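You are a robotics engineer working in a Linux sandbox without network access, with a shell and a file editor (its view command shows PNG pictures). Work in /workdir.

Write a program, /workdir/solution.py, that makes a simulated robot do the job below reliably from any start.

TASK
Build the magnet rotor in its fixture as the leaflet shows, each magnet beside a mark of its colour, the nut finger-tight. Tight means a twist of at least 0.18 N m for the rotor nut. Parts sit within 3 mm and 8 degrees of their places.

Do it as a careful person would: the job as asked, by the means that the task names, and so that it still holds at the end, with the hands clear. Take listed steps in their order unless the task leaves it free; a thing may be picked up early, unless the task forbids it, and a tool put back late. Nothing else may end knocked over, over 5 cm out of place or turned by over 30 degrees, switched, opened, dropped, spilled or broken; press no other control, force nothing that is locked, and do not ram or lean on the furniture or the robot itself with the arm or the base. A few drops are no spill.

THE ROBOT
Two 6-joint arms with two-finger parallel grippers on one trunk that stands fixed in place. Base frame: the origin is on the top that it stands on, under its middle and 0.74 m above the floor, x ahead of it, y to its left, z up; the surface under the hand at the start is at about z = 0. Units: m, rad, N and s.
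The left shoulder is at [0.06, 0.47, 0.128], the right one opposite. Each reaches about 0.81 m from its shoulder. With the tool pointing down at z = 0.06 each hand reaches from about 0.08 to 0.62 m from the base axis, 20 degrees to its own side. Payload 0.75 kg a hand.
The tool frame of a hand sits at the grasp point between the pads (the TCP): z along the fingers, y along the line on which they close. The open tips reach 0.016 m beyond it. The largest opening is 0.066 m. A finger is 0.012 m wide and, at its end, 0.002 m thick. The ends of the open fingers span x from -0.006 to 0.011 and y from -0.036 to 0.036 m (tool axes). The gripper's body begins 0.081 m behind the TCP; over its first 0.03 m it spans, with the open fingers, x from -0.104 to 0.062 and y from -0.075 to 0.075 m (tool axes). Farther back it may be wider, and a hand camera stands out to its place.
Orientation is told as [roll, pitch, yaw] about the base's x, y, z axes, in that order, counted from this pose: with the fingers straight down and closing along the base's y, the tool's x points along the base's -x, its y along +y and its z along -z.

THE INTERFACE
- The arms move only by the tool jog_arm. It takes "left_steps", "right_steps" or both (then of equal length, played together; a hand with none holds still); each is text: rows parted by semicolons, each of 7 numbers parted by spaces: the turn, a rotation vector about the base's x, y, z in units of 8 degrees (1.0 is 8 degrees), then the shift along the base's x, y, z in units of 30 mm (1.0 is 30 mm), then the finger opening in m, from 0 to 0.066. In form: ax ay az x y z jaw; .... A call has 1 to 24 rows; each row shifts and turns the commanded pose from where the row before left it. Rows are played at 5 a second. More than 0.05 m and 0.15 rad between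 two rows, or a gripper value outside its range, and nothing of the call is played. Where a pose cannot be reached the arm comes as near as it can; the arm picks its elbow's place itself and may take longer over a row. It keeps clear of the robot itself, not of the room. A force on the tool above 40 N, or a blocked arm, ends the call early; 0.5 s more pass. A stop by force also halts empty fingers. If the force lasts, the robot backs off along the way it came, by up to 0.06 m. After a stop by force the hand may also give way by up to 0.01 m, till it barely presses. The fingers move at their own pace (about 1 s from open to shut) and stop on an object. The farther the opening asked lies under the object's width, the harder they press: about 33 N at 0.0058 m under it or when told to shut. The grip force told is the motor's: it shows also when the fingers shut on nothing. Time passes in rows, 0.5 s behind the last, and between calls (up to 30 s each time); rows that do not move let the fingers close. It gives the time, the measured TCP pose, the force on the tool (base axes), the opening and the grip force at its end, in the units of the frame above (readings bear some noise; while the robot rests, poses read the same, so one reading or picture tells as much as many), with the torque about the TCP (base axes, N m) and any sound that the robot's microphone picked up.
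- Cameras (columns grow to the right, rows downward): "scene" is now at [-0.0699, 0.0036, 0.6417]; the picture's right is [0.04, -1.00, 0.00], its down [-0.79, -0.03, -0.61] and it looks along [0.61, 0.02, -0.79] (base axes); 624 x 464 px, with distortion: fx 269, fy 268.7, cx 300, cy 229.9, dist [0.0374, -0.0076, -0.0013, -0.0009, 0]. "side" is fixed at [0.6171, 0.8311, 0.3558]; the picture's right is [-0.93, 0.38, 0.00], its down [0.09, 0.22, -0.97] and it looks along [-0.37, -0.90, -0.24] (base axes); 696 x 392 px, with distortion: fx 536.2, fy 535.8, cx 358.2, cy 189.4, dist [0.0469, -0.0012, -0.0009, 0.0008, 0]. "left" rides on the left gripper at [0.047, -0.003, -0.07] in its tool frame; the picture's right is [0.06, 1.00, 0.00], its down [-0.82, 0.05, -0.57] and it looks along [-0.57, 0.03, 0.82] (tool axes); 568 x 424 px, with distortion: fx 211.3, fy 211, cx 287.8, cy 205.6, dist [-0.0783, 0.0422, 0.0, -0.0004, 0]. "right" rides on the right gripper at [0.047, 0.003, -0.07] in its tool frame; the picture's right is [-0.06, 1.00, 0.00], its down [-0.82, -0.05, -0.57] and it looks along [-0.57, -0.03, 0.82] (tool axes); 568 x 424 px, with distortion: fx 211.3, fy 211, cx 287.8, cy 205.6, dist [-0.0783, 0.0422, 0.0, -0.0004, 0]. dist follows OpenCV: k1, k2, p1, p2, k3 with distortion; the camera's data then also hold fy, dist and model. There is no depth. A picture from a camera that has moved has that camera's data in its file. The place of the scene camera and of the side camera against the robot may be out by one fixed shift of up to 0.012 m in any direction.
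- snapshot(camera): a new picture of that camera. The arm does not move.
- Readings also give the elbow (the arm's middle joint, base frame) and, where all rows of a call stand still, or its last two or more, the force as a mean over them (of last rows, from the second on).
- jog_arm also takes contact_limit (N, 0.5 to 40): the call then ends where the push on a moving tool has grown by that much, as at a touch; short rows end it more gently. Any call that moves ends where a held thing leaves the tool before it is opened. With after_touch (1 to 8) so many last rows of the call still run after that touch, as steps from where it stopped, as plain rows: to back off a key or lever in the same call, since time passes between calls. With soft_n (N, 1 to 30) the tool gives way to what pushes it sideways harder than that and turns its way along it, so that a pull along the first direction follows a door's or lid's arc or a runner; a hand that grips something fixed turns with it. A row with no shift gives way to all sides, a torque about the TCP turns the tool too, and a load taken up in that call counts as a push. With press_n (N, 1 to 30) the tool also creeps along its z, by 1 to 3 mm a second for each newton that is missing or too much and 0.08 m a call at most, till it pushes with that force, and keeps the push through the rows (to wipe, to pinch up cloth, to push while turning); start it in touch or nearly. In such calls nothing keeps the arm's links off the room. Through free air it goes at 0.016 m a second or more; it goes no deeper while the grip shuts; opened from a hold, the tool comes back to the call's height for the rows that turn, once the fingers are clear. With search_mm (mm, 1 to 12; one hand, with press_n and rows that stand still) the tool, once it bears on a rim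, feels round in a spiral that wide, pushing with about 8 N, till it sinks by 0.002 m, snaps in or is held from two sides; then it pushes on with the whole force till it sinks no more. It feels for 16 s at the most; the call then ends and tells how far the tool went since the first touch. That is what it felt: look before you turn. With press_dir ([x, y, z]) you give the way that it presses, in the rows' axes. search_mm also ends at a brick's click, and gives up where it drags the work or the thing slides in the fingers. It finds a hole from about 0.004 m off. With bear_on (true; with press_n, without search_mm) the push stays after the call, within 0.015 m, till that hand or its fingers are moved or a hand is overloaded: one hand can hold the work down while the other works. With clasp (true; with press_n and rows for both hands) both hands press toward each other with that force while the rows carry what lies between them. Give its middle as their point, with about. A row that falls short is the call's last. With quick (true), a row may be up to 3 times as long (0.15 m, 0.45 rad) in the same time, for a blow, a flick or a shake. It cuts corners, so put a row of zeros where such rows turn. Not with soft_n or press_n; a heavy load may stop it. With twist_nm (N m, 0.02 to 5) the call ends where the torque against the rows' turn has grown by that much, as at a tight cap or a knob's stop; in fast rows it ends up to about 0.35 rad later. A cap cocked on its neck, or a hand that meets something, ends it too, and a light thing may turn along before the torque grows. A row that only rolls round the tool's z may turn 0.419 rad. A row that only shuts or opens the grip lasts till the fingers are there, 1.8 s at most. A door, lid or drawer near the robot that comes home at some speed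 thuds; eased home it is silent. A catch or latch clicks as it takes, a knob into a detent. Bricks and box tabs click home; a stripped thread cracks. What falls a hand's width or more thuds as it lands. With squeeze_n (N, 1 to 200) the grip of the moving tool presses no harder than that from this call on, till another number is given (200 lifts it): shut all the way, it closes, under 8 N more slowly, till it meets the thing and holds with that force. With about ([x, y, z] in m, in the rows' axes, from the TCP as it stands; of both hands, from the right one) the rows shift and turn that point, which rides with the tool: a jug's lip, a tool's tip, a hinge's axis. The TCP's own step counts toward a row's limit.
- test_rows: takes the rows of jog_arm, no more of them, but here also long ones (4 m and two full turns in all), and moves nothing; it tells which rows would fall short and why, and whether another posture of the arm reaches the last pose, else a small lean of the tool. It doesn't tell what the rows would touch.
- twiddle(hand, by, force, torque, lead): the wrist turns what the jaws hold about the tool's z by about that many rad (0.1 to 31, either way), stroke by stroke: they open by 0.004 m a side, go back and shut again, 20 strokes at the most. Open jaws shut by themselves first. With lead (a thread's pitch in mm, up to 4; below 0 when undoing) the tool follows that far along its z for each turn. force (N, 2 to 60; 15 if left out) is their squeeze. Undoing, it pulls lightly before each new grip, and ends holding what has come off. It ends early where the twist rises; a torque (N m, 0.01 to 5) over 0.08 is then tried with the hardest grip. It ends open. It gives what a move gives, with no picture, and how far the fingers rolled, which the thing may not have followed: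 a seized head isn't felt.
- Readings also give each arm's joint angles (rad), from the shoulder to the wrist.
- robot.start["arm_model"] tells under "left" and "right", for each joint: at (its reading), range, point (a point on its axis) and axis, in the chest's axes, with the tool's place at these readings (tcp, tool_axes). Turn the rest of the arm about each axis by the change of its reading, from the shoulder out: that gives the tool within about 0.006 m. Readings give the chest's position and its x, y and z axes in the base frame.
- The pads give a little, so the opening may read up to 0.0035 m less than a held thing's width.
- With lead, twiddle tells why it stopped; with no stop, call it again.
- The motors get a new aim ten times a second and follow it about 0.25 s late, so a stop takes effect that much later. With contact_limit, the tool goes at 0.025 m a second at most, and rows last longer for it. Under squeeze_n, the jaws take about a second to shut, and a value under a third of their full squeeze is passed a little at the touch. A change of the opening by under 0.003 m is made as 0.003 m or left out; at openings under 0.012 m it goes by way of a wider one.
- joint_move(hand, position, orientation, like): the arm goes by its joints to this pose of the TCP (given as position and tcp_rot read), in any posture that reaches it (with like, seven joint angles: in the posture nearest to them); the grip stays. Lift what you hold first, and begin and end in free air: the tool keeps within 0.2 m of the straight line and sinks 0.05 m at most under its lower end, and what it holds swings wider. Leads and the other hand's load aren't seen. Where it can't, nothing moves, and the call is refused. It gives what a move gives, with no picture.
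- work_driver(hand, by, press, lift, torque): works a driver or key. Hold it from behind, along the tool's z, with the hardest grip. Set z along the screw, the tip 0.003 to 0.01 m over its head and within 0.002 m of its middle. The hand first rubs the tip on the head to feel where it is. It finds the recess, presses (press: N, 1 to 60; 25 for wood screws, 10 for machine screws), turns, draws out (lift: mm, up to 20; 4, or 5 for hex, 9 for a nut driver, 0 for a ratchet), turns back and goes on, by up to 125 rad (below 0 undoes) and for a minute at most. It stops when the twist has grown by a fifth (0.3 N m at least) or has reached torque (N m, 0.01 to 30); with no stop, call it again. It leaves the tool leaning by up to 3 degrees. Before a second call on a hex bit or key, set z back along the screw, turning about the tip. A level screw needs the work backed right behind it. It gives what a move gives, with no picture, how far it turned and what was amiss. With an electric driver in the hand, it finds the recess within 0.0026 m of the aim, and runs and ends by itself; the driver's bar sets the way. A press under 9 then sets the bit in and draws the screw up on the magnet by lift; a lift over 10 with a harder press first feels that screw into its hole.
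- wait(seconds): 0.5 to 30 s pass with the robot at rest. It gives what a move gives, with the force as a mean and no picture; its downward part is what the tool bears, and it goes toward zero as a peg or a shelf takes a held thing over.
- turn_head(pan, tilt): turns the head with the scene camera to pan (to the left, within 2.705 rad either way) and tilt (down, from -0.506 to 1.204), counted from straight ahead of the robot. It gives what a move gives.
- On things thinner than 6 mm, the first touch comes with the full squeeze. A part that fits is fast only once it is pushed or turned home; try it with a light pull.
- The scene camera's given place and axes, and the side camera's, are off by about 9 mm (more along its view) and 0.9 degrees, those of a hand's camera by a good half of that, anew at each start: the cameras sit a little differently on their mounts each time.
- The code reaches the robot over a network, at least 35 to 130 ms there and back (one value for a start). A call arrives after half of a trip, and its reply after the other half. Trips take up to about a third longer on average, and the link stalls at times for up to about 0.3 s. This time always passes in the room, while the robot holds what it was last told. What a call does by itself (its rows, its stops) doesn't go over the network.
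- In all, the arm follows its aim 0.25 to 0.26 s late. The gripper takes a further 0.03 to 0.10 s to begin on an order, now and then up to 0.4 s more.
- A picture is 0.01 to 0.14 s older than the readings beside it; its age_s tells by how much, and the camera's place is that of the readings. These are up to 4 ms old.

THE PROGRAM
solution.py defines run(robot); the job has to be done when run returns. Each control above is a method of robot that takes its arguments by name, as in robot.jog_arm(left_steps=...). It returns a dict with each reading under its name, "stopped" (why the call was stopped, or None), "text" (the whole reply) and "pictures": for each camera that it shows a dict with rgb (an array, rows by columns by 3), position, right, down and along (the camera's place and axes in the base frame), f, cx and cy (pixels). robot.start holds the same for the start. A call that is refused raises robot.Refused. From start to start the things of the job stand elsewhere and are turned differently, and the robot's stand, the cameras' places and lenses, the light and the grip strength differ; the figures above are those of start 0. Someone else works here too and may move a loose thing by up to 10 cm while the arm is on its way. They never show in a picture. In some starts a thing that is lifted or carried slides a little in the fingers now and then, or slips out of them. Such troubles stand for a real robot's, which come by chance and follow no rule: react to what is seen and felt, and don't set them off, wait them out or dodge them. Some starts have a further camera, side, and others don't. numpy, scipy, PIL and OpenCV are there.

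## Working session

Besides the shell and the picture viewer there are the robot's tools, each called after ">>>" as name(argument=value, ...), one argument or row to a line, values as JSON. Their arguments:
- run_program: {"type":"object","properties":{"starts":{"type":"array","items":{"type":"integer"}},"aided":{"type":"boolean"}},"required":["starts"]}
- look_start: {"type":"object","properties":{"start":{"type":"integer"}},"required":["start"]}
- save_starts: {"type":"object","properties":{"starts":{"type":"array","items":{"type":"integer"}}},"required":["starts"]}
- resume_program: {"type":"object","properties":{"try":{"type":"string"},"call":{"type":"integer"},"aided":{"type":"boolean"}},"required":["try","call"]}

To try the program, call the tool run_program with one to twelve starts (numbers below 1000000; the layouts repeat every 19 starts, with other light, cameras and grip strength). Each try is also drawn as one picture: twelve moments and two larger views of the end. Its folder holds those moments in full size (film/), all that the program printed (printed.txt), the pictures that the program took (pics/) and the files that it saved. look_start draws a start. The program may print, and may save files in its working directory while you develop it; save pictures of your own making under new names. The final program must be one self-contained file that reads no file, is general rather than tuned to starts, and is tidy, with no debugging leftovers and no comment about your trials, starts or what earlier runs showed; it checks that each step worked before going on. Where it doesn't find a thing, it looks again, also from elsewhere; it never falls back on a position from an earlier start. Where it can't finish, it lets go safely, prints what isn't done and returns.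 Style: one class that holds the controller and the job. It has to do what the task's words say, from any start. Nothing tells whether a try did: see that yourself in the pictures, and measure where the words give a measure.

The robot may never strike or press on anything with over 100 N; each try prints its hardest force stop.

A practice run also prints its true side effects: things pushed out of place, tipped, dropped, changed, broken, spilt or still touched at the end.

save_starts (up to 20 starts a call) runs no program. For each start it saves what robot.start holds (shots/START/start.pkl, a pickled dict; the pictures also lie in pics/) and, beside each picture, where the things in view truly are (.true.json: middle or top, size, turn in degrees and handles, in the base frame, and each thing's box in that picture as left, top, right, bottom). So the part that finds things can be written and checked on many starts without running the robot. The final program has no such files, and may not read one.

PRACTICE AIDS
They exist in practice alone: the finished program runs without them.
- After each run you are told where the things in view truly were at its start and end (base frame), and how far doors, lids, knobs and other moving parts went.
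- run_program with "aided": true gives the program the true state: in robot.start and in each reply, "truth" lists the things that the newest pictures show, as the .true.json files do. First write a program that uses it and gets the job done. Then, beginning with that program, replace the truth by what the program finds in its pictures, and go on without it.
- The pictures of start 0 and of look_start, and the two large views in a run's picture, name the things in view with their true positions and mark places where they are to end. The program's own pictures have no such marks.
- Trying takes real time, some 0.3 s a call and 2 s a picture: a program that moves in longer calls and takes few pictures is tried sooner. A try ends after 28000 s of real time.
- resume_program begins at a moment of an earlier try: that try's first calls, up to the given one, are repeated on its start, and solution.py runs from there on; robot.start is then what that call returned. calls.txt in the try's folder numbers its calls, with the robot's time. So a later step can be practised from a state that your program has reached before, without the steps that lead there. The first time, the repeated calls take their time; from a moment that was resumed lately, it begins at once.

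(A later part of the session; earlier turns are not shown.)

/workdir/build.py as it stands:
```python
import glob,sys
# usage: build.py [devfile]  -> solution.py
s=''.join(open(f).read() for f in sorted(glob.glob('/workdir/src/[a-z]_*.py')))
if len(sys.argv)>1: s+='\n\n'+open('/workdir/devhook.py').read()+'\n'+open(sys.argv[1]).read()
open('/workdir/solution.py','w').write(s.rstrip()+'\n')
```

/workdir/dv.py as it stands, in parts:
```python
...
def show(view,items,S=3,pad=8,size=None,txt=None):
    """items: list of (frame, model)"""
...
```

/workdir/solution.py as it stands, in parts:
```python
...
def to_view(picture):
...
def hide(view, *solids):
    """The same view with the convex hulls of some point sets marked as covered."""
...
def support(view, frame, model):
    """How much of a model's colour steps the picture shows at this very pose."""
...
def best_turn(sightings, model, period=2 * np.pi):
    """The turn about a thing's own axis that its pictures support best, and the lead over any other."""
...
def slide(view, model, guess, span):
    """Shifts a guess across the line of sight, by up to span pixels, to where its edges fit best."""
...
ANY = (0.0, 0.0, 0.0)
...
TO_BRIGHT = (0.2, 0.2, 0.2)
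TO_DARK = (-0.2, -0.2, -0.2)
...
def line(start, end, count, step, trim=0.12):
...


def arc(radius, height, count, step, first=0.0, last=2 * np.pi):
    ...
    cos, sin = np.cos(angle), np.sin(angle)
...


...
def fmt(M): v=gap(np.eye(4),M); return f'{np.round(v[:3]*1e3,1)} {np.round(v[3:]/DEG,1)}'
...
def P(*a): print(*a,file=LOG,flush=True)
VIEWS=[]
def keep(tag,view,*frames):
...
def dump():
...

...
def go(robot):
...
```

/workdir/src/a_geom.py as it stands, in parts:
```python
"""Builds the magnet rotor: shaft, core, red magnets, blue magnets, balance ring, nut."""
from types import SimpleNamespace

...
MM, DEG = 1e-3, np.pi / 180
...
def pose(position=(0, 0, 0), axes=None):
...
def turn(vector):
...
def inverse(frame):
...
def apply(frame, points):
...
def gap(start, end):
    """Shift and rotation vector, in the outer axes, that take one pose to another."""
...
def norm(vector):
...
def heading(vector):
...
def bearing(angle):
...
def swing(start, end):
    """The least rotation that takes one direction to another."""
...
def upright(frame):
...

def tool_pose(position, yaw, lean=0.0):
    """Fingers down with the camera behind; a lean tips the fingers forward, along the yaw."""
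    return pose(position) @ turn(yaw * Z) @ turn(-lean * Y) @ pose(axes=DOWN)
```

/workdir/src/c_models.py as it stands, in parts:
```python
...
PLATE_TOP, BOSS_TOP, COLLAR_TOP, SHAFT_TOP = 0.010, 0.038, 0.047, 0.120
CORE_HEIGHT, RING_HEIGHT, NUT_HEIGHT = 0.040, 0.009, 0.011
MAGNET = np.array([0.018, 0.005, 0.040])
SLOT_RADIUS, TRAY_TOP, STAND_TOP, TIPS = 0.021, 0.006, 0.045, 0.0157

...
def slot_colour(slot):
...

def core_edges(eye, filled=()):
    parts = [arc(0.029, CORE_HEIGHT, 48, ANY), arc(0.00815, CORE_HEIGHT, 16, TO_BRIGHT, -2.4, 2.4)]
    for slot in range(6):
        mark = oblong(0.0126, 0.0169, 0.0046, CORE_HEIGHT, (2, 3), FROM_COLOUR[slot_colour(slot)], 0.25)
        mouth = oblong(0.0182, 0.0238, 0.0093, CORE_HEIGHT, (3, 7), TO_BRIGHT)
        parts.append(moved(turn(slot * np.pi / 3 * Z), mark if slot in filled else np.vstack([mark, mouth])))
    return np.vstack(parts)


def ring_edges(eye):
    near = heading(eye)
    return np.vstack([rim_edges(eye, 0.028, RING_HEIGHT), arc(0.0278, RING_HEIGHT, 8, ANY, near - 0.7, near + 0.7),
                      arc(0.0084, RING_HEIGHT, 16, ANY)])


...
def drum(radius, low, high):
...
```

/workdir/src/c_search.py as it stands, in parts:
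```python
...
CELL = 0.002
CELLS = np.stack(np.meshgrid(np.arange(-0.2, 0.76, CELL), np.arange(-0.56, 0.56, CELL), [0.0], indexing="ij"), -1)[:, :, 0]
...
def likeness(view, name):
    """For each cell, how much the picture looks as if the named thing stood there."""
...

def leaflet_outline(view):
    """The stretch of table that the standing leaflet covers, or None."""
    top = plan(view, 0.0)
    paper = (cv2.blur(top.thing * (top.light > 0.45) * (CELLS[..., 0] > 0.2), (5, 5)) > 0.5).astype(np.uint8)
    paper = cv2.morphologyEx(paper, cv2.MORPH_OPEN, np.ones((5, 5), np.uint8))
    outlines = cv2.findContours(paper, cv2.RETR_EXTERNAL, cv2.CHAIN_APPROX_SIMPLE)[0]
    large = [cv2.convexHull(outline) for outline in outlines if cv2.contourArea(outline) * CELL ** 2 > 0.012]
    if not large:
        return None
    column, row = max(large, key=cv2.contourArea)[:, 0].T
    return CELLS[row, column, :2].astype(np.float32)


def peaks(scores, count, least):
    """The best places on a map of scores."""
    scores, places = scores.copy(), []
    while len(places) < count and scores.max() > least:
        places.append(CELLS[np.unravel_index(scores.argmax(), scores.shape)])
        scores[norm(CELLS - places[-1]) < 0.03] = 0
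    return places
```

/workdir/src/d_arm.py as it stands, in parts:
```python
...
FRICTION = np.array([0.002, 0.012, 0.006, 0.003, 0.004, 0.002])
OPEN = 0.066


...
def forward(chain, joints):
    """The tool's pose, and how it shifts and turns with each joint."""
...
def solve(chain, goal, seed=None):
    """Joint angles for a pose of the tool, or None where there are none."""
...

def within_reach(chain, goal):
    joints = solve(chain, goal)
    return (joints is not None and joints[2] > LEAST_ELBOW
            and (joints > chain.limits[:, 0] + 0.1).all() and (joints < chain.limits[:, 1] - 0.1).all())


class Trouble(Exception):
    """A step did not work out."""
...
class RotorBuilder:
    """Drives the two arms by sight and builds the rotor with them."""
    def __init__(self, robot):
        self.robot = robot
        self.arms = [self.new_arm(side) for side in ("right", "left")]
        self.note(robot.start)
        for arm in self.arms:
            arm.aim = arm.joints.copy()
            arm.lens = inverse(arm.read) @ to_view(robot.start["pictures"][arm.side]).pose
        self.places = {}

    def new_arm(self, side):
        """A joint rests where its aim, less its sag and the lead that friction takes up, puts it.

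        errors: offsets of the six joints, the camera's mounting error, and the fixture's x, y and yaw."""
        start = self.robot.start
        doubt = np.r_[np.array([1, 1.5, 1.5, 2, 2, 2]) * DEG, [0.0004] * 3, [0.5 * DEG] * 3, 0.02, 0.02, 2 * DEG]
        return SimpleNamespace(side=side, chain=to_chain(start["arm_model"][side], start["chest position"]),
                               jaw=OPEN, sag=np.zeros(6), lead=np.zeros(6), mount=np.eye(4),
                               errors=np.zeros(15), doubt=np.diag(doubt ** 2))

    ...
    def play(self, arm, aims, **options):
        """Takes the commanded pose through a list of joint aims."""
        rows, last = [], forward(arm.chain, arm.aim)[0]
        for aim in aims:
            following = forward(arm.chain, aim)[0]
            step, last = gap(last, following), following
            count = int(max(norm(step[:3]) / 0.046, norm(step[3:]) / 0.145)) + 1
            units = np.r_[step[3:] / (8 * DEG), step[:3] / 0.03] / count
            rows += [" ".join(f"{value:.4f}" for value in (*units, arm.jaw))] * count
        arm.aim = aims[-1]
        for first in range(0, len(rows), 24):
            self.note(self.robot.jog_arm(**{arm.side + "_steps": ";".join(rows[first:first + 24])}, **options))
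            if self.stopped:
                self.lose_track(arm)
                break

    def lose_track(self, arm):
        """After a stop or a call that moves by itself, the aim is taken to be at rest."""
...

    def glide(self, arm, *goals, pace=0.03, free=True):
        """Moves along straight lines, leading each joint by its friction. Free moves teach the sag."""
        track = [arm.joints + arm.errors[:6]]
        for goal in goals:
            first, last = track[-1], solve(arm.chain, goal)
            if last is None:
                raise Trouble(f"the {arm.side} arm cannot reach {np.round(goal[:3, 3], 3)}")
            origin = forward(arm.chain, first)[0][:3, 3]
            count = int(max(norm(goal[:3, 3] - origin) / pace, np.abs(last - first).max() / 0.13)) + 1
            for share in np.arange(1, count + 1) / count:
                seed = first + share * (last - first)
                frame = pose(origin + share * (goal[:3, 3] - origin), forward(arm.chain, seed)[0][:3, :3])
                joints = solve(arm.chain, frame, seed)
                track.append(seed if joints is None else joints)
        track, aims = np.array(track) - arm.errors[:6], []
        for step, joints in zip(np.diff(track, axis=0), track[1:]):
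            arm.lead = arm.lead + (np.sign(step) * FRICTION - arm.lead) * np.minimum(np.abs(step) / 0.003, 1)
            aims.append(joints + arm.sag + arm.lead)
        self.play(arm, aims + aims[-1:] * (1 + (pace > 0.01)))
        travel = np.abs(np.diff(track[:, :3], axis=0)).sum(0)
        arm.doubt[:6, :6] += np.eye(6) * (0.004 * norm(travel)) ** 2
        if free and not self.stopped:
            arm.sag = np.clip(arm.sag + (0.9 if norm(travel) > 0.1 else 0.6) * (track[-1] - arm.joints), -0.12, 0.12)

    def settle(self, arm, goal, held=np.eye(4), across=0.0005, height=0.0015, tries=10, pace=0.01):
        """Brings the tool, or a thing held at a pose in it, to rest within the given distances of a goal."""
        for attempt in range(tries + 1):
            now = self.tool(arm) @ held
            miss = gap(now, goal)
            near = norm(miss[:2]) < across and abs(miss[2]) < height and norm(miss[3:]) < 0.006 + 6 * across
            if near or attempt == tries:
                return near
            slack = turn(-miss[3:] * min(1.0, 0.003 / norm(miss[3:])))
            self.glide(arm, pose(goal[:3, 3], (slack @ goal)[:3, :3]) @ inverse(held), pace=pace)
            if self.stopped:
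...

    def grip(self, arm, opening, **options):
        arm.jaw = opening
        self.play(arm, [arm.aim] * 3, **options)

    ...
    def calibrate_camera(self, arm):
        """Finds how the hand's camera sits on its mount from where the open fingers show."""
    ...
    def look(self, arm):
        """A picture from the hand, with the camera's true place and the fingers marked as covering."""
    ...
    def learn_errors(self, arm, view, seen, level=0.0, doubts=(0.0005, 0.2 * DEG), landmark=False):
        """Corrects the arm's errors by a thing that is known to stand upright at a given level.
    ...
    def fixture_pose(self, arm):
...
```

View /workdir/v/a.png

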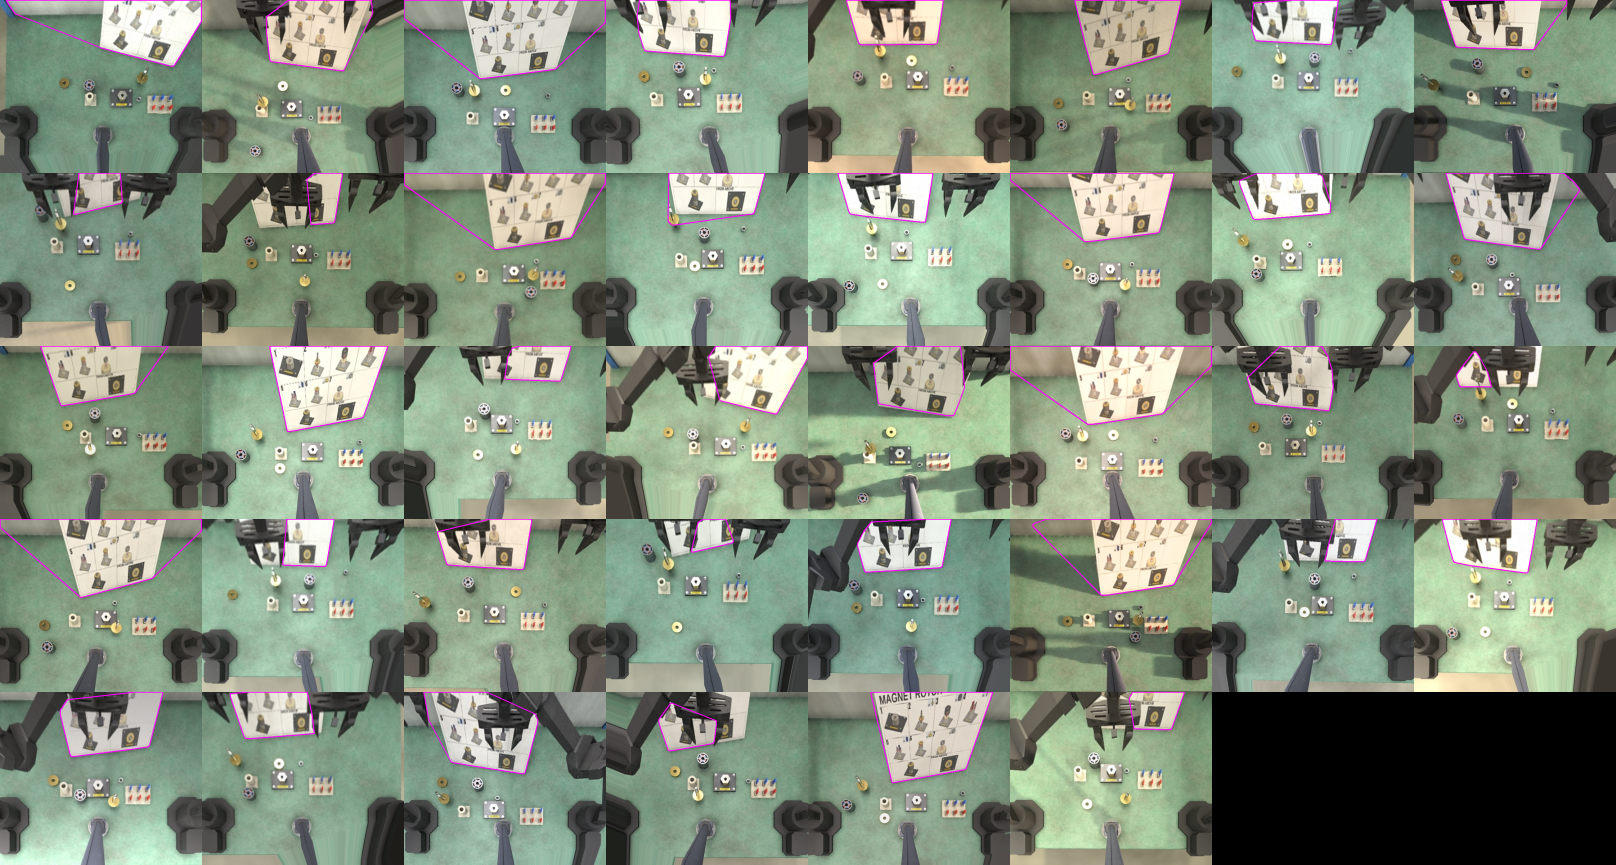

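```bash
cd /workdir && python - <<'E'
s=open('src/c_search.py').read()
a=s.index('def leaflet_outline'); b=s.index('def peaks')
s=s[:a]+'''def leaflet_distance(view):
    """For each cell, how far it lies from the stretch of table that the standing leaflet covers."""
    top = plan(view, 0.0)
    paper = (cv2.blur(top.thing * (top.light > 0.42) * (CELLS[..., 0] > 0.2), (5, 5)) > 0.5).astype(np.uint8)
    paper = cv2.morphologyEx(paper, cv2.MORPH_OPEN, np.ones((7, 7), np.uint8))
    outlines = cv2.findContours(paper, cv2.RETR_EXTERNAL, cv2.CHAIN_APPROX_SIMPLE)[0]
    large = [outline for outline in outlines if cv2.contourArea(outline) * CELL ** 2 > 0.012]
    paper = cv2.drawContours(np.zeros_like(paper), large, -1, 1, cv2.FILLED)
    paper = cv2.morphologyEx(paper, cv2.MORPH_OPEN, cv2.getStructuringElement(cv2.MORPH_ELLIPSE, (35, 35)))
    return np.minimum(cv2.distanceTransform(1 - paper, cv2.DIST_L2, 5) * CELL - 0.008, 1.0)


def cell_of(points):
    index = np.clip(np.round((points - CELLS[0, 0])[..., :2] / CELL), 0, np.array(CELLS.shape[:2]) - 1)
    return tuple(np.moveaxis(index.astype(int), -1, 0))


'''+s[b:]
s=s.replace('''    """The best places on a map of scores."""''','''    """The best places on a map of scores, each with its score."""''').replace('''        places.append(CELLS[np.unravel_index(scores.argmax(), scores.shape)])
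        scores[norm(CELLS - places[-1]) < 0.03] = 0''','''        places.append((CELLS[np.unravel_index(scores.argmax(), scores.shape)], scores.max()))
        scores[norm(CELLS - places[-1][0]) < 0.03] = 0''')
open('src/c_search.py','w').write(s)

s=open('src/a_geom.py').read()
s=s.replace("from types import","from functools import partial\nfrom itertools import combinations, product\nfrom types import")
open('src/a_geom.py','w').write(s)

s=open('src/c_models.py').read()
s=s.replace('''def ring_edges''','''def keyway_edges(eye):
    return np.vstack([line((-0.0082, y, CORE_HEIGHT), (-0.0109, y, CORE_HEIGHT), 4, TO_BRIGHT if y > 0 else TO_DARK)
                      for y in (0.0027, -0.0027)]
                     + [line((-0.0109, 0.0027, CORE_HEIGHT), (-0.0109, -0.0027, CORE_HEIGHT), 6, TO_BRIGHT),
                        arc(0.00815, CORE_HEIGHT, 6, TO_DARK, np.pi - 0.25, np.pi + 0.25)])


def ring_edges''')
s+='''

def slab(x0, x1, half, height):
    xs, ys = np.linspace(x0, x1, 2 + int((x1 - x0) / 0.015)), np.linspace(-half, half, 2 + int(half / 0.0075))
    return np.array([(x, y, height) for x in xs for y in ys])


def hand_points(opening):
    """Points on the outside of a hand, in the tool's frame."""
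    fingers = [(15.7, -2, 9, 2), (5, -7, 11, 6), (-5, -12, 13, 11), (-28, -17, 17, 17), (-50, -22, 22, 22)]
    body = [(-62, -30, 30, 80), (-62, 30, 68, 28), (-78, -110, -30, 34), (-111, -110, 68, 45), (-170, -55, 55, 50)]
    return np.vstack([slab(x0 * MM, x1 * MM, opening / 2 + out * MM, z * MM) for z, x0, x1, out in fingers]
                     + [slab(x0 * MM, x1 * MM, half * MM, z * MM) for z, x0, x1, half in body])


def part(edges, solids, width, tips, seat, mouth, grips, turns, stop=0.0):
    """tips: where the finger ends hold it. seat: height of its foot in the rotor. mouth and stop: how far over
    the seat it starts to fit and is let go. grips: the hand's yaws on it. turns: its yaws that fit the rotor."""
    return SimpleNamespace(edges=edges, solids=solids, height=max(solid[:, 2].max() for solid in solids),
                           radius=max(norm(solid[:, :2]).max() for solid in solids), width=width, tips=tips,
                           seat=seat, mouth=mouth, stop=stop, grips=np.array(grips) * DEG, turns=np.array(turns) * DEG)


ALL_ROUND = range(0, 360, 20)
PARTS = {
    "shaft": part(shaft_edges, [drum(0.028, 0.041, 0.048), drum(0.011, 0, SHAFT_TOP)], 0.016, 0.070, 0.010, 0.028,
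                  [0, 20, -20, 40, -40, 180, 160, -160, 140, -140], [0]),
    "core": part(core_edges, [drum(0.029, 0, CORE_HEIGHT)], 0.058, 0.020, 0.058, 0.072, ALL_ROUND, [0]),
    "ring": part(ring_edges, [drum(0.028, 0, RING_HEIGHT)], 0.056, 0.002, 0.098, 0.032, ALL_ROUND, ALL_ROUND),
    "nut": part(nut_edges, [drum(0.014, 0, NUT_HEIGHT)], 0.024, 0.002, 0.107, 0.023, ALL_ROUND, ALL_ROUND, 0.010),
    **{colour: part(partial(magnet_edges, colour=colour),
                    [np.array(list(product((-0.5, 0.5), (-0.5, 0.5), (0, 1)))) * MAGNET],
                    0.005, 0.031, 0.058, 0.040, [0, 180], [0, 180], 0.024) for colour in ("red", "blue")},
}
'''
open('src/c_models.py','w').write(s)

s=open('src/d_arm.py').read()
a=s.index('    def glide('); b=s.index('    def settle(')
s=s[:a]+'''    def track(self, arm, joints, goal, pace):
        """True joint angles along a straight line to a goal."""
        last, origin, track = solve(arm.chain, goal), forward(arm.chain, joints)[0][:3, 3], [joints]
        if last is None:
            raise Trouble(f"the {arm.side} arm cannot reach {np.round(goal[:3, 3], 3)}")
        count = int(max(norm(goal[:3, 3] - origin) / pace, np.abs(last - joints).max() / 0.13)) + 1
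        for share in np.arange(1, count + 1) / count:
            seed = joints + share * (last - joints)
            frame = pose(origin + share * (goal[:3, 3] - origin), forward(arm.chain, seed)[0][:3, :3])
            solved = solve(arm.chain, frame, seed)
            track.append(seed if solved is None else solved)
        return np.array(track)

    def glide(self, arm, goal, pace=0.03, free=True):
        """Moves along a straight line, leading each joint by its friction. Free moves teach the sag."""
        track, aims = self.track(arm, arm.joints + arm.errors[:6], goal, pace) - arm.errors[:6], []
        for step, joints in zip(np.diff(track, axis=0), track[1:]):
            arm.lead = arm.lead + (np.sign(step) * FRICTION - arm.lead) * np.minimum(np.abs(step) / 0.003, 1)
            aims.append(joints + arm.sag + arm.lead)
        self.play(arm, aims + aims[-1:] * (1 + (pace > 0.01)))
        if self.stopped:
            raise Trouble(f"the {arm.side} arm was stopped: {self.stopped}")
        travel = norm((track[-1] - track[0])[:3])
        arm.doubt[:6, :6] += np.eye(6) * (0.004 * travel) ** 2
        arm.short = track[-1] - arm.joints
        if free:
            self.learn_sag(arm, 0.9 if travel > 0.1 else 0.6)

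    def learn_sag(self, arm, share):
        arm.sag = np.clip(arm.sag + share * arm.short, -0.1, 0.1)

'''+s[b:]
s=s.replace('''            if self.stopped:
                raise Trouble(f"the {arm.side} arm was stopped: {self.stopped}")

    def grip''','''
    def grip''')
s=s.replace("        self.places = {}\n","        self.places, self.wrong, self.mounted, self.slots, self.leaflet = {}, [], [], [], None\n")
s=s.replace("jaw=OPEN, sag","jaw=OPEN, load=None, knows_fixture=False, sag")
open('src/d_arm.py','w').write(s)
E
cat > src/e_job.py <<'E'

    def sight(self, arm, model, guess, span=0, cover=(), level=0.0, **options):
        """The pose of a thing that stands upright near a guess, or None where it does not show.

        Where its level is known, the sighting also corrects the arm's errors."""
        self.view = hide(self.look(arm), *cover)
        if span:
            guess = slide(self.view, model, guess, span)
        rough, _ = fit(self.view, model, guess, [0.015] * 3 + [0.05] * 3, (8, 5, 3))
        seen, quality = fit(self.view, model, rough, [0.01] * 3 + [0.03] * 3)
        if quality < 0.5 or seen[2, 2] < np.cos(9 * DEG) or (level is not None and abs(seen[2, 3] - level) > 0.02):
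            return None
        return seen if level is None else self.learn_errors(arm, self.view, seen, level, **options)

    # ------------------------------------------------------------ knowing the table
    # Places are kept as the scene camera gives them; each arm has its own shift against that.

    def shift(self, arm):
        return self.fixture_pose(arm)[:3, 3] - self.places["fixture"]

    def overviews(self):
        """Pictures of the whole table: from the head at several angles, then from the hands."""
        for arm in self.arms:
            self.park(arm)
        for pan, tilt in ((0.0, 1.1), (0.4, 1.0), (-0.4, 1.0)):
            self.note(self.robot.turn_head(pan=pan, tilt=tilt))
            yield to_view(self.robot.snapshot(camera="scene")["pictures"]["scene"])
        for arm in self.arms:
            side = np.sign(arm.chain.points[1, 1])
            self.glide(arm, tool_pose([0.18, side * 0.26, 0.26], -side * 0.9))
            view = self.look(arm)
            self.park(arm)
            if "fixture" in self.places:
                view.pose = pose(-self.shift(arm)) @ view.pose
            yield view

    def find_station(self):
        for view in self.overviews():
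            self.leaflet = leaflet_distance(view)
            found = [peaks(likeness(view, name) * (self.leaflet > 0), 1, least)
                     for name, least in (("fixture", 0.7), ("tray", 0.2))]
            if all(found):
                self.places["fixture"], self.places["tray"] = (best[0][0] for best in found)
                for arm in self.arms:
                    arm.errors[12:14] = self.places["fixture"][:2]
                return
        raise Trouble("the fixture and the magnet tray are not in sight")

    def survey(self, wanted):
        """Finds the loose parts anew, and goes on looking until the wanted one is among them."""
        names = [name for name in ("shaft", "core", "ring", "nut") if name not in self.mounted]
        for view in self.overviews():
            free = (self.leaflet > 0) & (norm(CELLS) > 0.05)
            for name, half in (("fixture", (0.04, 0.05)), ("tray", (0.045, 0.065)), ("stand", (0.02, 0.02))):
                if name in self.places:
                    free &= (np.abs(CELLS - self.places[name])[..., :2] > half).any(-1)
            sought, options = names + ["stand"] * ("stand" not in self.places), []
            for name in sought:
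                scores = likeness(view, name) * free
                for other, place in self.wrong:
                    scores[norm(CELLS - place) < 0.02 * (other == name)] *= 0.6
                options.append(peaks(scores, 3, 0.33) + [(None, 0.0)])
            apart = (choice for choice in product(*options)
                     if all(a is None or b is None or norm(a - b) > 0.033 for (a, _), (b, _) in combinations(choice, 2)))
            for name, (place, _) in zip(sought, max(apart, key=lambda choice: sum(score for _, score in choice))):
                self.places.pop(name, None)
                if place is not None:
                    self.places[name] = place
            if wanted in self.places or wanted not in names:
                return
        raise Trouble(f"the {wanted} is not in sight")

    def obstacles(self, arm, skip):
        """Upright blocks as x, y, half length, half width, rounding and top."""
        sizes = {"fixture": [(0.05, 0.06, 0.001, 0.012), (0, 0, 0.026, BOSS_TOP)],
                 "tray": [(0.048, 0.066, 0.004, 0.007), (0.037, 0.049, 0.004, 0.047)],
                 "stand": [(0.03, 0.03, 0.005, 0.007), (0, 0, 0.024, STAND_TOP)]}
        sizes.update({name: [(0, 0, item.radius + 0.005, item.height)] for name, item in PARTS.items()})
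        blocks = [(0, 0, 0, 0, 0.045, 0.09), (-0.015, 0, 0, 0, 0.02, 0.7)]
        blocks += [(*other.chain.points[1, :2], 0, 0, 0.085, 0.2) for other in self.arms]
        for name, place in self.places.items():
            if name not in skip:
                blocks += [(*(place + self.shift(arm))[:2], *size) for size in sizes[name]]
        for name in set(self.mounted) - set(skip):
            blocks += [(*arm.errors[12:14], 0, 0, norm(solid[0, :2]), PARTS[name].seat + solid[:, 2].max())
                       for solid in PARTS[name].solids]
        return np.array(blocks)

    def clearance(self, arm, points, skip=()):
        blocks = self.obstacles(arm, skip)
        beside = norm(np.maximum(np.abs(points[:, None, :2] - blocks[:, :2]) - blocks[:, 2:4], 0)) - blocks[:, 4]
        leaning_back = points - self.shift(arm) - points[:, 2:] * X / 2.75
        return min(np.maximum(beside, points[:, 2:] - blocks[:, 5]).min(),
                   np.maximum(self.leaflet[cell_of(leaning_back)], points[:, 2] - 0.28).min())

    # ------------------------------------------------------------ getting about

    def comfort(self, arm, tools, opening, skip=()):
        """How good some poses of a hand are: None if out of reach, else mostly their clearance."""
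        joints = [solve(arm.chain, tool) for tool in tools]
        if not all(within_reach(arm.chain, angles) for angles in joints):
            return None
        room = self.clearance(arm, np.vstack([apply(tool, hand_points(opening)) for tool in tools]), skip)
        return room, min(room, 0.02) - 0.001 * abs(joints[0][5]) - 0.02 * max(0.0, 0.9 - min(q[2] for q in joints))

    def travel(self, arm, goal, skip=()):
        """Goes up to the goal's height at least, over to it by a way that is clear, and down."""
        start = self.tool(arm)
        if start[2, 3] < goal[2, 3] - 0.005:
            self.glide(arm, at_height(start, self.highest(arm, start, goal[2, 3])), pace=0.015)
            start = self.tool(arm)
        points = hand_points(arm.jaw)
        if arm.load:
            points = np.vstack([points, *(apply(arm.held, solid) for solid in PARTS[arm.load].solids)])
        over = at_height(goal, self.highest(arm, goal, start[2, 3]))
        aside = pose([0.2, 0.5 * arm.chain.points[1, 1], max(start[2, 3], goal[2, 3])])
        back = (start[:3, 3] - goal[:3, 3]) * [1, 1, 0]
        ways = [[pose(0.08 * back / norm(back)) @ over] * int(norm(back) > 0.12)]
        ways += [[pose(0.06 * bearing(angle * DEG)) @ over] for angle in range(0, 360, 60)]
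        ways += [[pose(aside[:3, 3], frame[:3, :3]) for frame in (start, goal)] + way for way in ways]
        best, room = None, -1.0
        for way in ways:
            track = [arm.joints + arm.errors[:6]]
            if all(within_reach(arm.chain, solve(arm.chain, frame)) for frame in way):
                for frame in way + [over]:
                    track += list(self.track(arm, track[-1], frame, 0.012)[1:])
                rooms = [self.clearance(arm, apply(forward(arm.chain, joints)[0], points), skip) for joints in track]
                enough = min(0.012, rooms[0], rooms[-1]) - 0.002
                if min(rooms) > room:
                    best, room = way, min(rooms)
                if room >= enough:
                    break
        for frame in best:
            self.glide(arm, frame)
        self.glide(arm, over, pace=0.02)
        if over[2, 3] > goal[2, 3] + 0.005:
            self.glide(arm, goal, pace=0.02)

    def highest(self, arm, frame, height):
        """The greatest height up to a given one at which a pose is within reach."""
        while height > frame[2, 3] and not within_reach(arm.chain, solve(arm.chain, at_height(frame, height))):
            height -= 0.004
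        return max(height, frame[2, 3])

    def park(self, arm):
        goal = tool_pose([0.24, 0.9 * arm.chain.points[1, 1], 0.25], 0.0)
        if norm(gap(self.tool(arm), goal)[:3]) > 0.03:
            if self.leaflet is None or "fixture" not in self.places:
                self.glide(arm, goal)
            else:
                self.travel(arm, at_height(goal, 0.19))
                self.glide(arm, goal)

    def take_turn(self, arm):
        """Sends the other arm out of the way. An arm's first turn starts with a look at the fixture."""
        self.park(self.arms[arm is self.arms[0]])
        if arm.knows_fixture:
            return
        arm.jaw = OPEN
        toward = heading(self.places["fixture"] - arm.chain.points[1])
        for height, yaw, span in ((HOVER, 0.5 * toward, 55), (0.13, 0.0, 15)):
            spots = (tool_pose(self.fixture_pose(arm)[:3, 3] - back * bearing(toward) + height * Z, yaw)
                     for back in np.arange(0, 0.3, 0.01))
            spot = next(spot for spot in spots if within_reach(arm.chain, solve(arm.chain, pose(0.02 * Z) @ spot)))
            if self.clearance(arm, apply(spot, hand_points(OPEN))) > 0.01 or not arm.knows_fixture:
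                self.travel(arm, spot)
                self.sight_fixture(arm, span)
                arm.knows_fixture = True

    def covers(self, arm, names):
        """Outlines of the given mounted parts and of the part in the hand."""
        solids = [apply(self.fixture_pose(arm), solid + PARTS[name].seat * Z)
                  for name in names if name not in ("red", "blue") for solid in PARTS[name].solids]
        return solids + [apply(self.tool(arm) @ arm.held, solid) for solid in PARTS[arm.load].solids] if arm.load else solids

    def sight_fixture(self, arm, span=0):
        for span in (span, span + 25):
            seen = self.sight(arm, fixture_edges, self.fixture_pose(arm), span, self.covers(arm, self.mounted),
                              landmark=True)
            if seen is not None:
                return seen
        raise Trouble(f"the {arm.side} hand does not see the fixture")

    # ------------------------------------------------------------ planning

    def seat_of(self, arm, name, slot):
        """Where a part belongs, as far as it is known without a new look."""
        return self.fixture_pose(arm) @ pose(PARTS[name].seat * Z) @ in_slot(slot)

    def carry_height(self, name):
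        """How high a part's foot is carried."""
        return {"shaft": 0.065, "red": 0.110, "blue": 0.110}.get(name, 0.143)

    def plan_mounting(self, arm, name, held, seat):
        """The best way round for a held part on its seat, as merit and pose, or None."""
        item, options = PARTS[name], []
        for angle in item.turns:
            turned = seat @ turn(angle * Z)
            tools = [at_height(turned, height) @ inverse(held) for height in (item.seat + item.stop, self.carry_height(name))]
            rating = self.comfort(arm, tools, item.width + 0.004, ("fixture", *PARTS))
            if rating and rating[0] > 0:
                options.append((rating[1], turned))
        return max(options, key=lambda option: option[0], default=None)

    def plan_grips(self, arm, name, where, leans=(0.0,), skip=()):
        """The ways in which an arm can take a part, as merit, room, and the part's pose in the hand."""
        item, options = PARTS[name], []
        for lean, yaw in product(leans, item.grips):
            held = inverse(grip_pose(item, yaw, lean))
            tool = where @ inverse(held)
            rating = self.comfort(arm, [tool, at_height(tool, max(HOVER - 0.02, tool[2, 3]))], approach_opening(item),
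                                  (name, *skip))
            if rating:
                options.append((rating[1] - 0.015 * abs(lean) - 0.002 * (name == "shaft") * abs(yaw), rating[0], held))
        return sorted(options, key=lambda option: -option[0])

    def plan_direct(self, arm, name, where, slot, skip=()):
        """The best grip with which an arm can both take a part and mount it, as merit and pose, or None."""
        options, seat = [], self.seat_of(arm, name, slot)
        for merit, room, held in self.plan_grips(arm, name, where, skip=skip):
            mounting = room > 0.002 and self.plan_mounting(arm, name, held, seat)
            if mounting:
                options.append((merit + mounting[0], held))
            if len(PARTS[name].turns) > 2:
                break
        return max(options, key=lambda option: option[0], default=None)

    def plan_pick(self, name, place, yaw, slot, arms, skip=()):
        """The arm and the grip for a part, and whether that arm can go on to mount it."""
        wheres = [(arm, pose(place + self.shift(arm)) @ turn(yaw * Z)) for arm in arms]
        direct = [(plan, arm) for arm, where in wheres for plan in [self.plan_direct(arm, name, where, slot, skip)] if plan]
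        if direct:
            (_, held), arm = max(direct, key=lambda option: option[0][0])
            return arm, held, True
        others = [(option, arm) for arm, where in wheres
                  for option in self.plan_grips(arm, name, where, (0.0, 0.3, -0.3, 0.55, -0.55), skip)[:1]]
        if not others:
            raise Trouble(f"the {name} is out of reach")
        (_, _, held), arm = max(others, key=lambda option: option[0][0])
        return arm, held, False

    def plan_spot(self, arm, slot):
        """A free spot to stand the held part on, from which an arm can mount it."""
        name, item, now = arm.load, PARTS[arm.load], self.tool(arm) @ arm.held
        middle = self.places["fixture"]
        spots = [np.array([x, y, 0.0]) for x in np.arange(0.06, 0.46, 0.02) for y in np.arange(-0.36, 0.37, 0.02)]
        rooms = [self.clearance(arm, (spot + self.shift(arm))[None] + 0.003 * Z, (name,)) - item.radius for spot in spots]
        order = np.argsort([-min(room, 0.06) + 0.1 * norm(spot - middle) for spot, room in zip(spots, rooms)])
        for spot in (spots[index] for index in order if rooms[index] > 0.015):
            if any(norm((spot - other.chain.points[1])[:2]) > 0.55 for other in (arm, self.nearest_arm())):
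                continue
            for yaw in np.radians([0, 60, -60, 120, -120, 180]):
                where = pose(spot + self.shift(arm)) @ turn((heading(now[:3, 0]) + yaw) * Z)
                tools = [at_height(where, height) @ inverse(arm.held) for height in (0.0, 0.07)]
                rating = self.comfort(arm, tools, approach_opening(item), (name,))
                if rating and rating[0] > 0.008 and any(
                        self.plan_direct(other, name, pose(self.shift(other) - self.shift(arm)) @ where, slot)
                        for other in self.arms):
                    return where
        raise Trouble(f"there is no free spot for the {name}")

    def nearest_arm(self):
        return min(self.arms, key=lambda arm: norm(arm.chain.points[1] - self.places["fixture"]))

    # ------------------------------------------------------------ handling

    def find_key(self, arm, where):
        """Looks at the standing shaft from several sides to tell which way its key points."""
        tools = [tool_pose(where[:3, 3] + 0.095 * Z, yaw) for yaw in np.radians(np.arange(0, 360, 45))]
        tools = [tool for tool in tools if (self.comfort(arm, [tool], OPEN, ("shaft",)) or [0])[0] > 0.008]
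        tools.sort(key=lambda tool: solve(arm.chain, tool)[5] * -np.sign(arm.joints[5] + 1e-9))
        self.settle(arm, pose(where[:3, 3] + 0.095 * Z, self.tool(arm)[:3, :3]), across=0.004, height=0.005, pace=0.02)
        sightings = []
        for tool in tools:
            self.glide(arm, pose(where[:3, 3] + 0.095 * Z, tool[:3, :3]))
            seen = self.sight(arm, shaft_edges, pose(where[:3, 3]), 10, level=where[2, 3], doubts=(0.003, 0.3 * DEG))
            if seen is None:
                raise Trouble("the shaft is no longer where it was")
            where = pose(seen[:3, 3])
            sightings.append((self.view, where @ swing(Z, seen[:3, 2])))
        return where @ turn(best_turn(sightings, key_edges)[0] * Z)

    def sight_part(self, arm, name, guess, span, level=0.0):
        """The pose of a standing part. The core's is turned to its marks and its keyway."""
        item = PARTS[name]
        if name == "core":
            view = self.look(arm)
            guess = slide(view, core_rims, guess, max(span, 4))
            guess, span = fit(view, core_rims, guess, [0.015] * 3 + [0.03, 0.03, 1e-4], (6, 4, 2))[0], 0
            guess = guess @ turn(best_turn([(view, guess)], core_edges, 120 * DEG)[0] * Z)
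        doubts = (0.0005, 0.2 * DEG) if name == "core" else (0.003, 0.3 * DEG if name == "shaft" else 3 * DEG)
        seen = self.sight(arm, item.edges, guess, span, level=level, doubts=doubts)
        if seen is not None and name == "core":
            seen = max((seen @ turn(third * 120 * DEG * Z) for third in range(3)),
                       key=lambda frame: support(self.view, frame, keyway_edges))
        return seen

    def pick_loose(self, name):
        """Finds a loose part and takes it. Returns the arm and whether it can mount the part."""
        item = PARTS[name]
        if name not in self.places:
            self.survey(name)
        for _ in range(3):
            place = self.places[name]
            arm, held, _ = self.plan_pick(name, place, 0.0, None, self.arms)
            self.take_turn(arm)
            where = pose(place + self.shift(arm))
            arm.jaw = OPEN
            self.travel(arm, self.hover(arm, where @ inverse(held)))
            where = self.sight_part(arm, name, where, 40)
            if where is None:
                self.wrong.append((name, self.places.pop(name)))
                raise Trouble(f"the {name} is not where it seemed to be")
            self.places[name] = where[:3, 3] * [1, 1, 0] - self.shift(arm)
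            if norm(self.places[name] - place) < 0.025:
                break
        where = self.find_key(arm, where) if name == "shaft" else upright(where)
        _, held, direct = self.plan_pick(name, self.places[name], heading(where[:3, 0]), None, [arm])
        self.take(arm, name, where, held)
        return arm, direct

    def hover(self, arm, tool):
        return at_height(tool, self.highest(arm, tool, HOVER))

    def take(self, arm, name, where, held, level=0.0):
        """Closes in on a standing part by sight, grips it and lifts it a little."""
        item = PARTS[name]
        above = 0.0 if name == "shaft" else item.height - item.tips + 0.008
        if name != "shaft":
            self.travel(arm, self.hover(arm, where @ inverse(held)))
            self.glide(arm, pose((above + 0.012) * Z) @ where @ inverse(held), pace=0.02)
        arm.jaw = approach_opening(item)
        for across, height in ((0.002, 0.003), (0.0008, 0.002)):
            self.settle(arm, pose(above * Z) @ where, held, across, height)
            model = partial(item.edges, covered=POCKET * (level > 0)) if name in ("red", "blue") else item.edges
            seen = self.sight(arm, model, where, 10, level=None)
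            if seen is None:
                self.places.pop(name, None)
                raise Trouble(f"the {name} is no longer where it was")
            where = self.stand_up(seen, name, where[2, 3], None if len(item.grips) == 2 or name == "core" else where)
        self.settle(arm, where, held, 0.001, 0.0008, tries=5, pace=0.005)
        self.grip(arm, 0.0)
        if not -0.004 < arm.width - item.width < 0.005 or arm.width < 0.002:
            self.let_go(arm, item)
            self.places.pop(name, None)
            raise Trouble(f"the fingers did not close on the {name}")
        self.places.pop(name, None)
        arm.load, arm.held = name, inverse(self.tool(arm)) @ where
        arm.held[1, 3] = 0.0
        lift = self.tool(arm)
        self.glide(arm, pose(0.025 * Z) @ lift, pace=0.005)

    def stand_up(self, seen, name, level, like):
        """A sighted pose made upright and moved along the line of sight to its known level."""
        top = apply(seen, (COLLAR_TOP if name == "shaft" else PARTS[name].height) * Z)
        ray, rise = top - self.view.pose[:3, 3], top[2] - seen[2, 3]
        if name not in ("core", "shaft"):
            top = top + ray * (level + rise - top[2]) / ray[2]
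        return pose(top - rise * Z) @ turn(heading((seen if like is None else like)[:3, 0]) * Z)

    def check_load(self, arm):
        """Sees how the held part sits in the fingers now."""
        name, item = arm.load, PARTS[arm.load]
        view = self.look(arm)
        if arm.width > max(item.width - 0.005, 0.002):
            doubt = [0.004, 0.0004, 0.002, 0.01, 0.05, 0.01] if len(item.grips) == 2 else [0.004] * 3 + [0.05] * 3
            for span in (0, 25):
                guess = self.tool(arm) @ arm.held
                guess = slide(view, item.edges, guess, span) if span else guess
                seen, quality = fit(view, item.edges, guess, doubt, (6, 4, 3, 2, 1.5))
                if quality > 0.55:
                    arm.held = inverse(self.tool(arm)) @ seen
                    return
            raise Trouble(f"the {name} does not sit well in the fingers")
        arm.load = None
        raise Trouble(f"the {name} has slipped out of the fingers")

    def lower(self, arm, seat, mouth, stop=0.0, across=0.0004):
        """Brings the held part down to stop over its seat. Where it bears on a rim it feels round for the way in."""
        self.settle(arm, pose((mouth + 0.003) * Z) @ seat, arm.held, across, 0.001, pace=0.004)
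        height, stalls = (self.tool(arm) @ arm.held)[2, 3] - seat[2, 3], 0
        while height > stop - 0.0005 and not (stalls and height < stop + 0.003):
            if stalls > 18:
                raise Trouble(f"the {arm.load} does not go in")
            step = 0.005 if stalls or height < mouth + 0.004 else 0.008
            reach = 0.0006 * np.sqrt(stalls)
            feel = pose(reach * bearing(2.4 * stalls)) @ pose(seat[:3, 3]) @ turn((-1) ** stalls * 45 * reach * Z)
            goal = pose(max(height - step, stop - 0.0035) * Z) @ feel @ pose(axes=seat[:3, :3])
            self.glide(arm, goal @ inverse(arm.held), pace=0.002, free=False)
            sunk = height - ((self.tool(arm) @ arm.held)[2, 3] - seat[2, 3])
            height -= sunk
            if sunk > 0.6 * step and not stalls:
                self.learn_sag(arm, 0.5)
            stalls = 0 if sunk > 0.0012 else stalls + 1

    def let_go(self, arm, item):
        tool = self.tool(arm)
        self.grip(arm, item.width + 0.005 if item.width < 0.01 else approach_opening(item))
        arm.load = None
        self.glide(arm, pose(0.012 * Z) @ tool, pace=0.004, free=False)
        self.glide(arm, at_height(tool, self.highest(arm, tool, max(HOVER, tool[2, 3] + 0.012))), pace=0.015)

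    def put_down(self, arm, slot):
        """Stands the held part on a free spot. Returns its pose there."""
        name = arm.load
        self.check_load(arm)
        where = self.plan_spot(arm, slot)
        self.travel(arm, at_height(where, 0.07) @ inverse(arm.held))
        self.settle(arm, at_height(where, 0.015), arm.held, 0.003, 0.003, pace=0.015)
        self.check_load(arm)
        self.lower(arm, where, 0.0, across=0.001)
        where = upright(self.tool(arm) @ arm.held)
        self.let_go(arm, PARTS[name])
        self.places[name] = where[:3, 3] * [1, 1, 0] - self.shift(arm)
        return where

    def sight_seat(self, arm, name, slot):
        if slot is None:
            return self.sight_fixture(arm) @ pose(PARTS[name].seat * Z)
        return self.sight_core(arm) @ in_slot(slot)

    def sight_core(self, arm):
        """The mounted core's pose."""
        level = PARTS["core"].seat
        cover = self.covers(arm, ()) + [apply(self.fixture_pose(arm), drum(0.0085, 0.098, 0.13))]
        for span in (8, 25):
            seen = self.sight(arm, partial(core_edges, filled=self.slots), self.fixture_pose(arm) @ pose(level * Z),
                              span, cover, level)
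            if seen is not None:
                return seen
        raise Trouble("the core does not show on the shaft")

    def mount(self, arm, slot):
        """Carries the held part to the rotor and fits it."""
        name, item = arm.load, PARTS[arm.load]
        self.check_load(arm)
        rough = self.seat_of(arm, name, slot)
        plan = self.plan_mounting(arm, name, arm.held, rough)
        if plan is None:
            raise Trouble(f"the {name} cannot be mounted as it is held")
        way_round, seat = inverse(rough) @ plan[1], plan[1]
        self.travel(arm, at_height(seat, self.carry_height(name)) @ inverse(arm.held))
        for above, across in ((0.009, 0.002), (0.004, 0.001)):
            self.settle(arm, pose((item.mouth + above) * Z) @ seat, arm.held, across, 0.002)
            self.check_load(arm)
            seat = self.sight_seat(arm, name, slot) @ way_round
        self.lower(arm, seat, item.mouth, item.stop, 0.0004 if name in ("shaft", "red", "blue") else 0.0008)

    def pick_magnet(self, colour, slot):
        """Takes the next magnet of a colour from the tray. Returns the arm and whether it can mount the magnet."""
        row = sum(slot_colour(done) == colour for done in self.slots)
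        pocket = np.array([0.026 if colour == "blue" else -0.026, 0.044 * (1 - row), TRAY_TOP])
        arm, held, direct = self.plan_pick(colour, self.places["tray"] + pocket, 0.0, slot, self.arms, ("tray",))
        self.take_turn(arm)
        tray = pose(self.places["tray"] + self.shift(arm))
        arm.jaw = OPEN
        self.travel(arm, self.hover(arm, tray @ pose(pocket) @ inverse(held)))
        tray = self.sight(arm, tray_edges, tray, 30, doubts=(0.002, 0.7 * DEG))
        if tray is None:
            raise Trouble("the magnet tray does not show")
        self.places["tray"] = tray[:3, 3] * [1, 1, 0] - self.shift(arm)
        self.take(arm, colour, at_height(upright(tray) @ pose(pocket), TRAY_TOP), held, TRAY_TOP)
        return arm, direct

    # ------------------------------------------------------------ the job

    def fit_part(self, name, slot=None):
        arm, direct = self.pick_loose(name) if slot is None else self.pick_magnet(name, slot)
        if not direct:
            where = self.put_down(arm, slot)
            if slot is None:
                arm, direct = self.pick_loose(name)
            else:
                arm, held, direct = self.plan_pick(name, self.places[name], heading(where[:3, 0]), slot, self.arms)
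                self.take_turn(arm)
                arm.jaw = OPEN
                where = pose(self.places[name] + self.shift(arm), where[:3, :3])
                self.travel(arm, self.hover(arm, where @ inverse(held)))
                seen = self.sight(arm, PARTS[name].edges, where, 30, level=None)
                self.take(arm, name, self.stand_up(seen, name, 0.0, where), held)
        self.mount(arm, slot)
        if name == "nut":
            self.tighten(arm)
        self.let_go(arm, PARTS[name])
        self.mounted.append(name)
        self.slots += [slot] * (slot is not None)

    def tighten(self, arm):
        for _ in range(4):
            reply = self.note(self.robot.twiddle(hand=arm.side, by=20, force=15, torque=0.35, lead=1.5))
            self.lose_track(arm)
            P(reply["text"][:400], fmt(self.tool(arm)))
            self.sight(arm, nut_edges, self.tool(arm) @ arm.held, 20, level=None)

    def build(self):
        for arm in self.arms:
            self.park(arm)
            self.calibrate_camera(arm)
        self.find_station()
        for name, slot in STEPS:
            if slot is None:
                self.survey(name)
            self.fit_part(name, slot)
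        for arm in self.arms:
            self.park(arm)
E
python - <<'E'
import re
p='/workdir/src/'
s=open(p+'d_arm.py').read()
s=s.replace('''def within_reach(chain, goal):
    joints = solve(chain, goal)
''','''def within_reach(chain, joints):
''')
s=s.replace("OPEN = 0.066\n","OPEN, HOVER = 0.066, 0.165\n")
open(p+'d_arm.py','w').write(s)
s=open(p+'a_geom.py').read()
s=s.replace('''def tool_pose''','''def at_height(frame, height):
    return pose((height - frame[2, 3]) * Z) @ frame


def tool_pose''')
open(p+'a_geom.py','w').write(s)
s=open(p+'c_models.py').read()
s=s.replace('''def core_edges(eye, filled=()):
    parts = [arc(0.029, CORE_HEIGHT, 48, ANY), arc''','''def core_rims(eye):
    return np.vstack([arc(0.029, CORE_HEIGHT, 48, ANY), arc(0.0083, CORE_HEIGHT, 16, TO_BRIGHT),
                      arc(0.0186, CORE_HEIGHT, 24, TO_DARK), arc(0.0243, CORE_HEIGHT, 24, TO_BRIGHT)])


def core_edges(eye, filled=()):
    parts = [arc(0.029, CORE_HEIGHT, 48, ANY), arc''')
s=s.replace("SLOT_RADIUS, TRAY_TOP, STAND_TOP, TIPS = 0.021, 0.006, 0.045, 0.0157","SLOT_RADIUS, TRAY_TOP, POCKET, STAND_TOP, TIPS = 0.021, 0.006, 0.016, 0.045, 0.0157")
s+='''STEPS = ([("shaft", None), ("core", None)] + [(slot_colour(slot), slot) for slot in (1, 3, 5, 0, 2, 4)]
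         + [("ring", None), ("nut", None)])


def in_slot(slot):
    """A magnet's pose in the core."""
    return np.eye(4) if slot is None else turn(slot * np.pi / 3 * Z) @ pose(SLOT_RADIUS * X) @ turn(np.pi / 2 * Z)


def approach_opening(item):
    return min(item.width + 0.018, OPEN)


def grip_pose(item, yaw, lean):
    """The tool's pose on a part, with the middle of the finger ends near the part's axis."""
    return tool_pose((item.tips + 0.005 * abs(np.sin(lean))) * Z, yaw, lean) @ pose([-0.002, 0, -TIPS])
'''
open(p+'c_models.py','w').write(s)
E
cat > d6.py <<'E'
import traceback
def instrument(b):
    T0=time.time(); depth=[0]
    def wrap_(name,after):
        f=getattr(b,name)
        def g(*a,**k):
            r=f(*a,**k); t=after(r,*a,**k)
            if t: P(f'{b.last.get("time_s",0):.0f} {name} {t}')
            return r
        setattr(b,name,g)
    note=b.note; b.last={}; b.calls=0
    def n2(r): b.last=r; return note(r)
    b.note=n2
    global fit
    fit0=fit
    def fit2(view,model,*a,**k):
        r=fit0(view,model,*a,**k); b.q=r[1]; b.fitted=(view,r[0]); return r
    fit=fit2
    nm=lambda m: m.__name__ if hasattr(m,'__name__') else m.func.__name__+''.join(str(v) for v in m.keywords.values())
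    def s_after(r,arm,model,guess,*a,**k):
        keep(nm(model),b.view,b.fitted[1] if r is None else r); return f'#{len(VIEWS)-1} {arm.side[0]} {nm(model)} q{b.q:.2f} '+('NONE '+fmt(b.fitted[1]) if r is None else fmt(inverse(guess)@r))
    wrap_('sight',s_after)
    cl=b.check_load
    def cl2(arm):
        h=arm.held; name=arm.load
        try: cl(arm)
        finally: keep('held '+name,*b.fitted); P(f'{b.last["time_s"]:.0f} held #{len(VIEWS)-1} {name} q{b.q:.2f} w{arm.width*1e3:.1f}',fmt(inverse(h)@arm.held))
    b.check_load=cl2
    wrap_('calibrate_camera',lambda r,arm:f'{r} q{b.q:.2f} {fmt(arm.mount)}')
    wrap_('survey',lambda r,*a:' '.join(f'{k}{np.round(v[:2]*1e3).astype(int)}' for k,v in b.places.items()))
    wrap_('plan_pick',lambda r,name,*a,**k:f'{name} {r[0].side} direct={r[2]} lean {np.degrees(np.arccos(-r[1][2,2])):.0f}')
    wrap_('find_key',lambda r,*a:f'{np.degrees(heading(r[:3,0]))-90:.0f}')
    wrap_('settle',lambda r,arm,goal,held=np.eye(4),*a,**k:None if r else 'FAILED '+fmt(inverse(goal)@b.tool(arm)@held))
    wrap_('travel',lambda r,arm,goal,*a,**k:(lambda m:f'miss {np.round(m*1e3,1)}' if norm(m)>.005 else None)(gap(goal,b.tool(arm))[:3]))
    lo=b.lower; gl=b.glide
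    def lo2(arm,seat,*a,**k):
        L=[]
        def gl2(arm,goal,*a,**k):
            gl(arm,goal,*a,**k); m=gap(seat,b.tool(arm)@arm.held); L.append(f'{"~" if k.get("free",True) else ""}({m[0]*1e3:.1f},{m[1]*1e3:.1f},{m[2]*1e3:.1f})')
        b.glide=gl2
        try: lo(arm,seat,*a,**k)
        finally: b.glide=gl; n=sum(x[0]=='~' for x in L); P(f'{b.last["time_s"]:.0f} lower {arm.load} settle{n}',' '.join(L[max(n-1,0):]),'F',b.last[arm.side+'_wrist_force'])
    b.lower=lo2
    fp=b.fit_part
    def fp2(*a): P('=====',*a); return fp(*a)
    b.fit_part=fp2
def run(robot):
    b=RotorBuilder(robot); instrument(b)
    try: b.build()
    except Exception: P(traceback.format_exc()[-900:]); print('FAILED',traceback.format_exc()[-300:])
    finally: dump()
E
python build.py d6.py && python -c "
import os; os.chdir('/tmp'); exec(open('/workdir/solution.py').read())"
```

```text
(no output)
```

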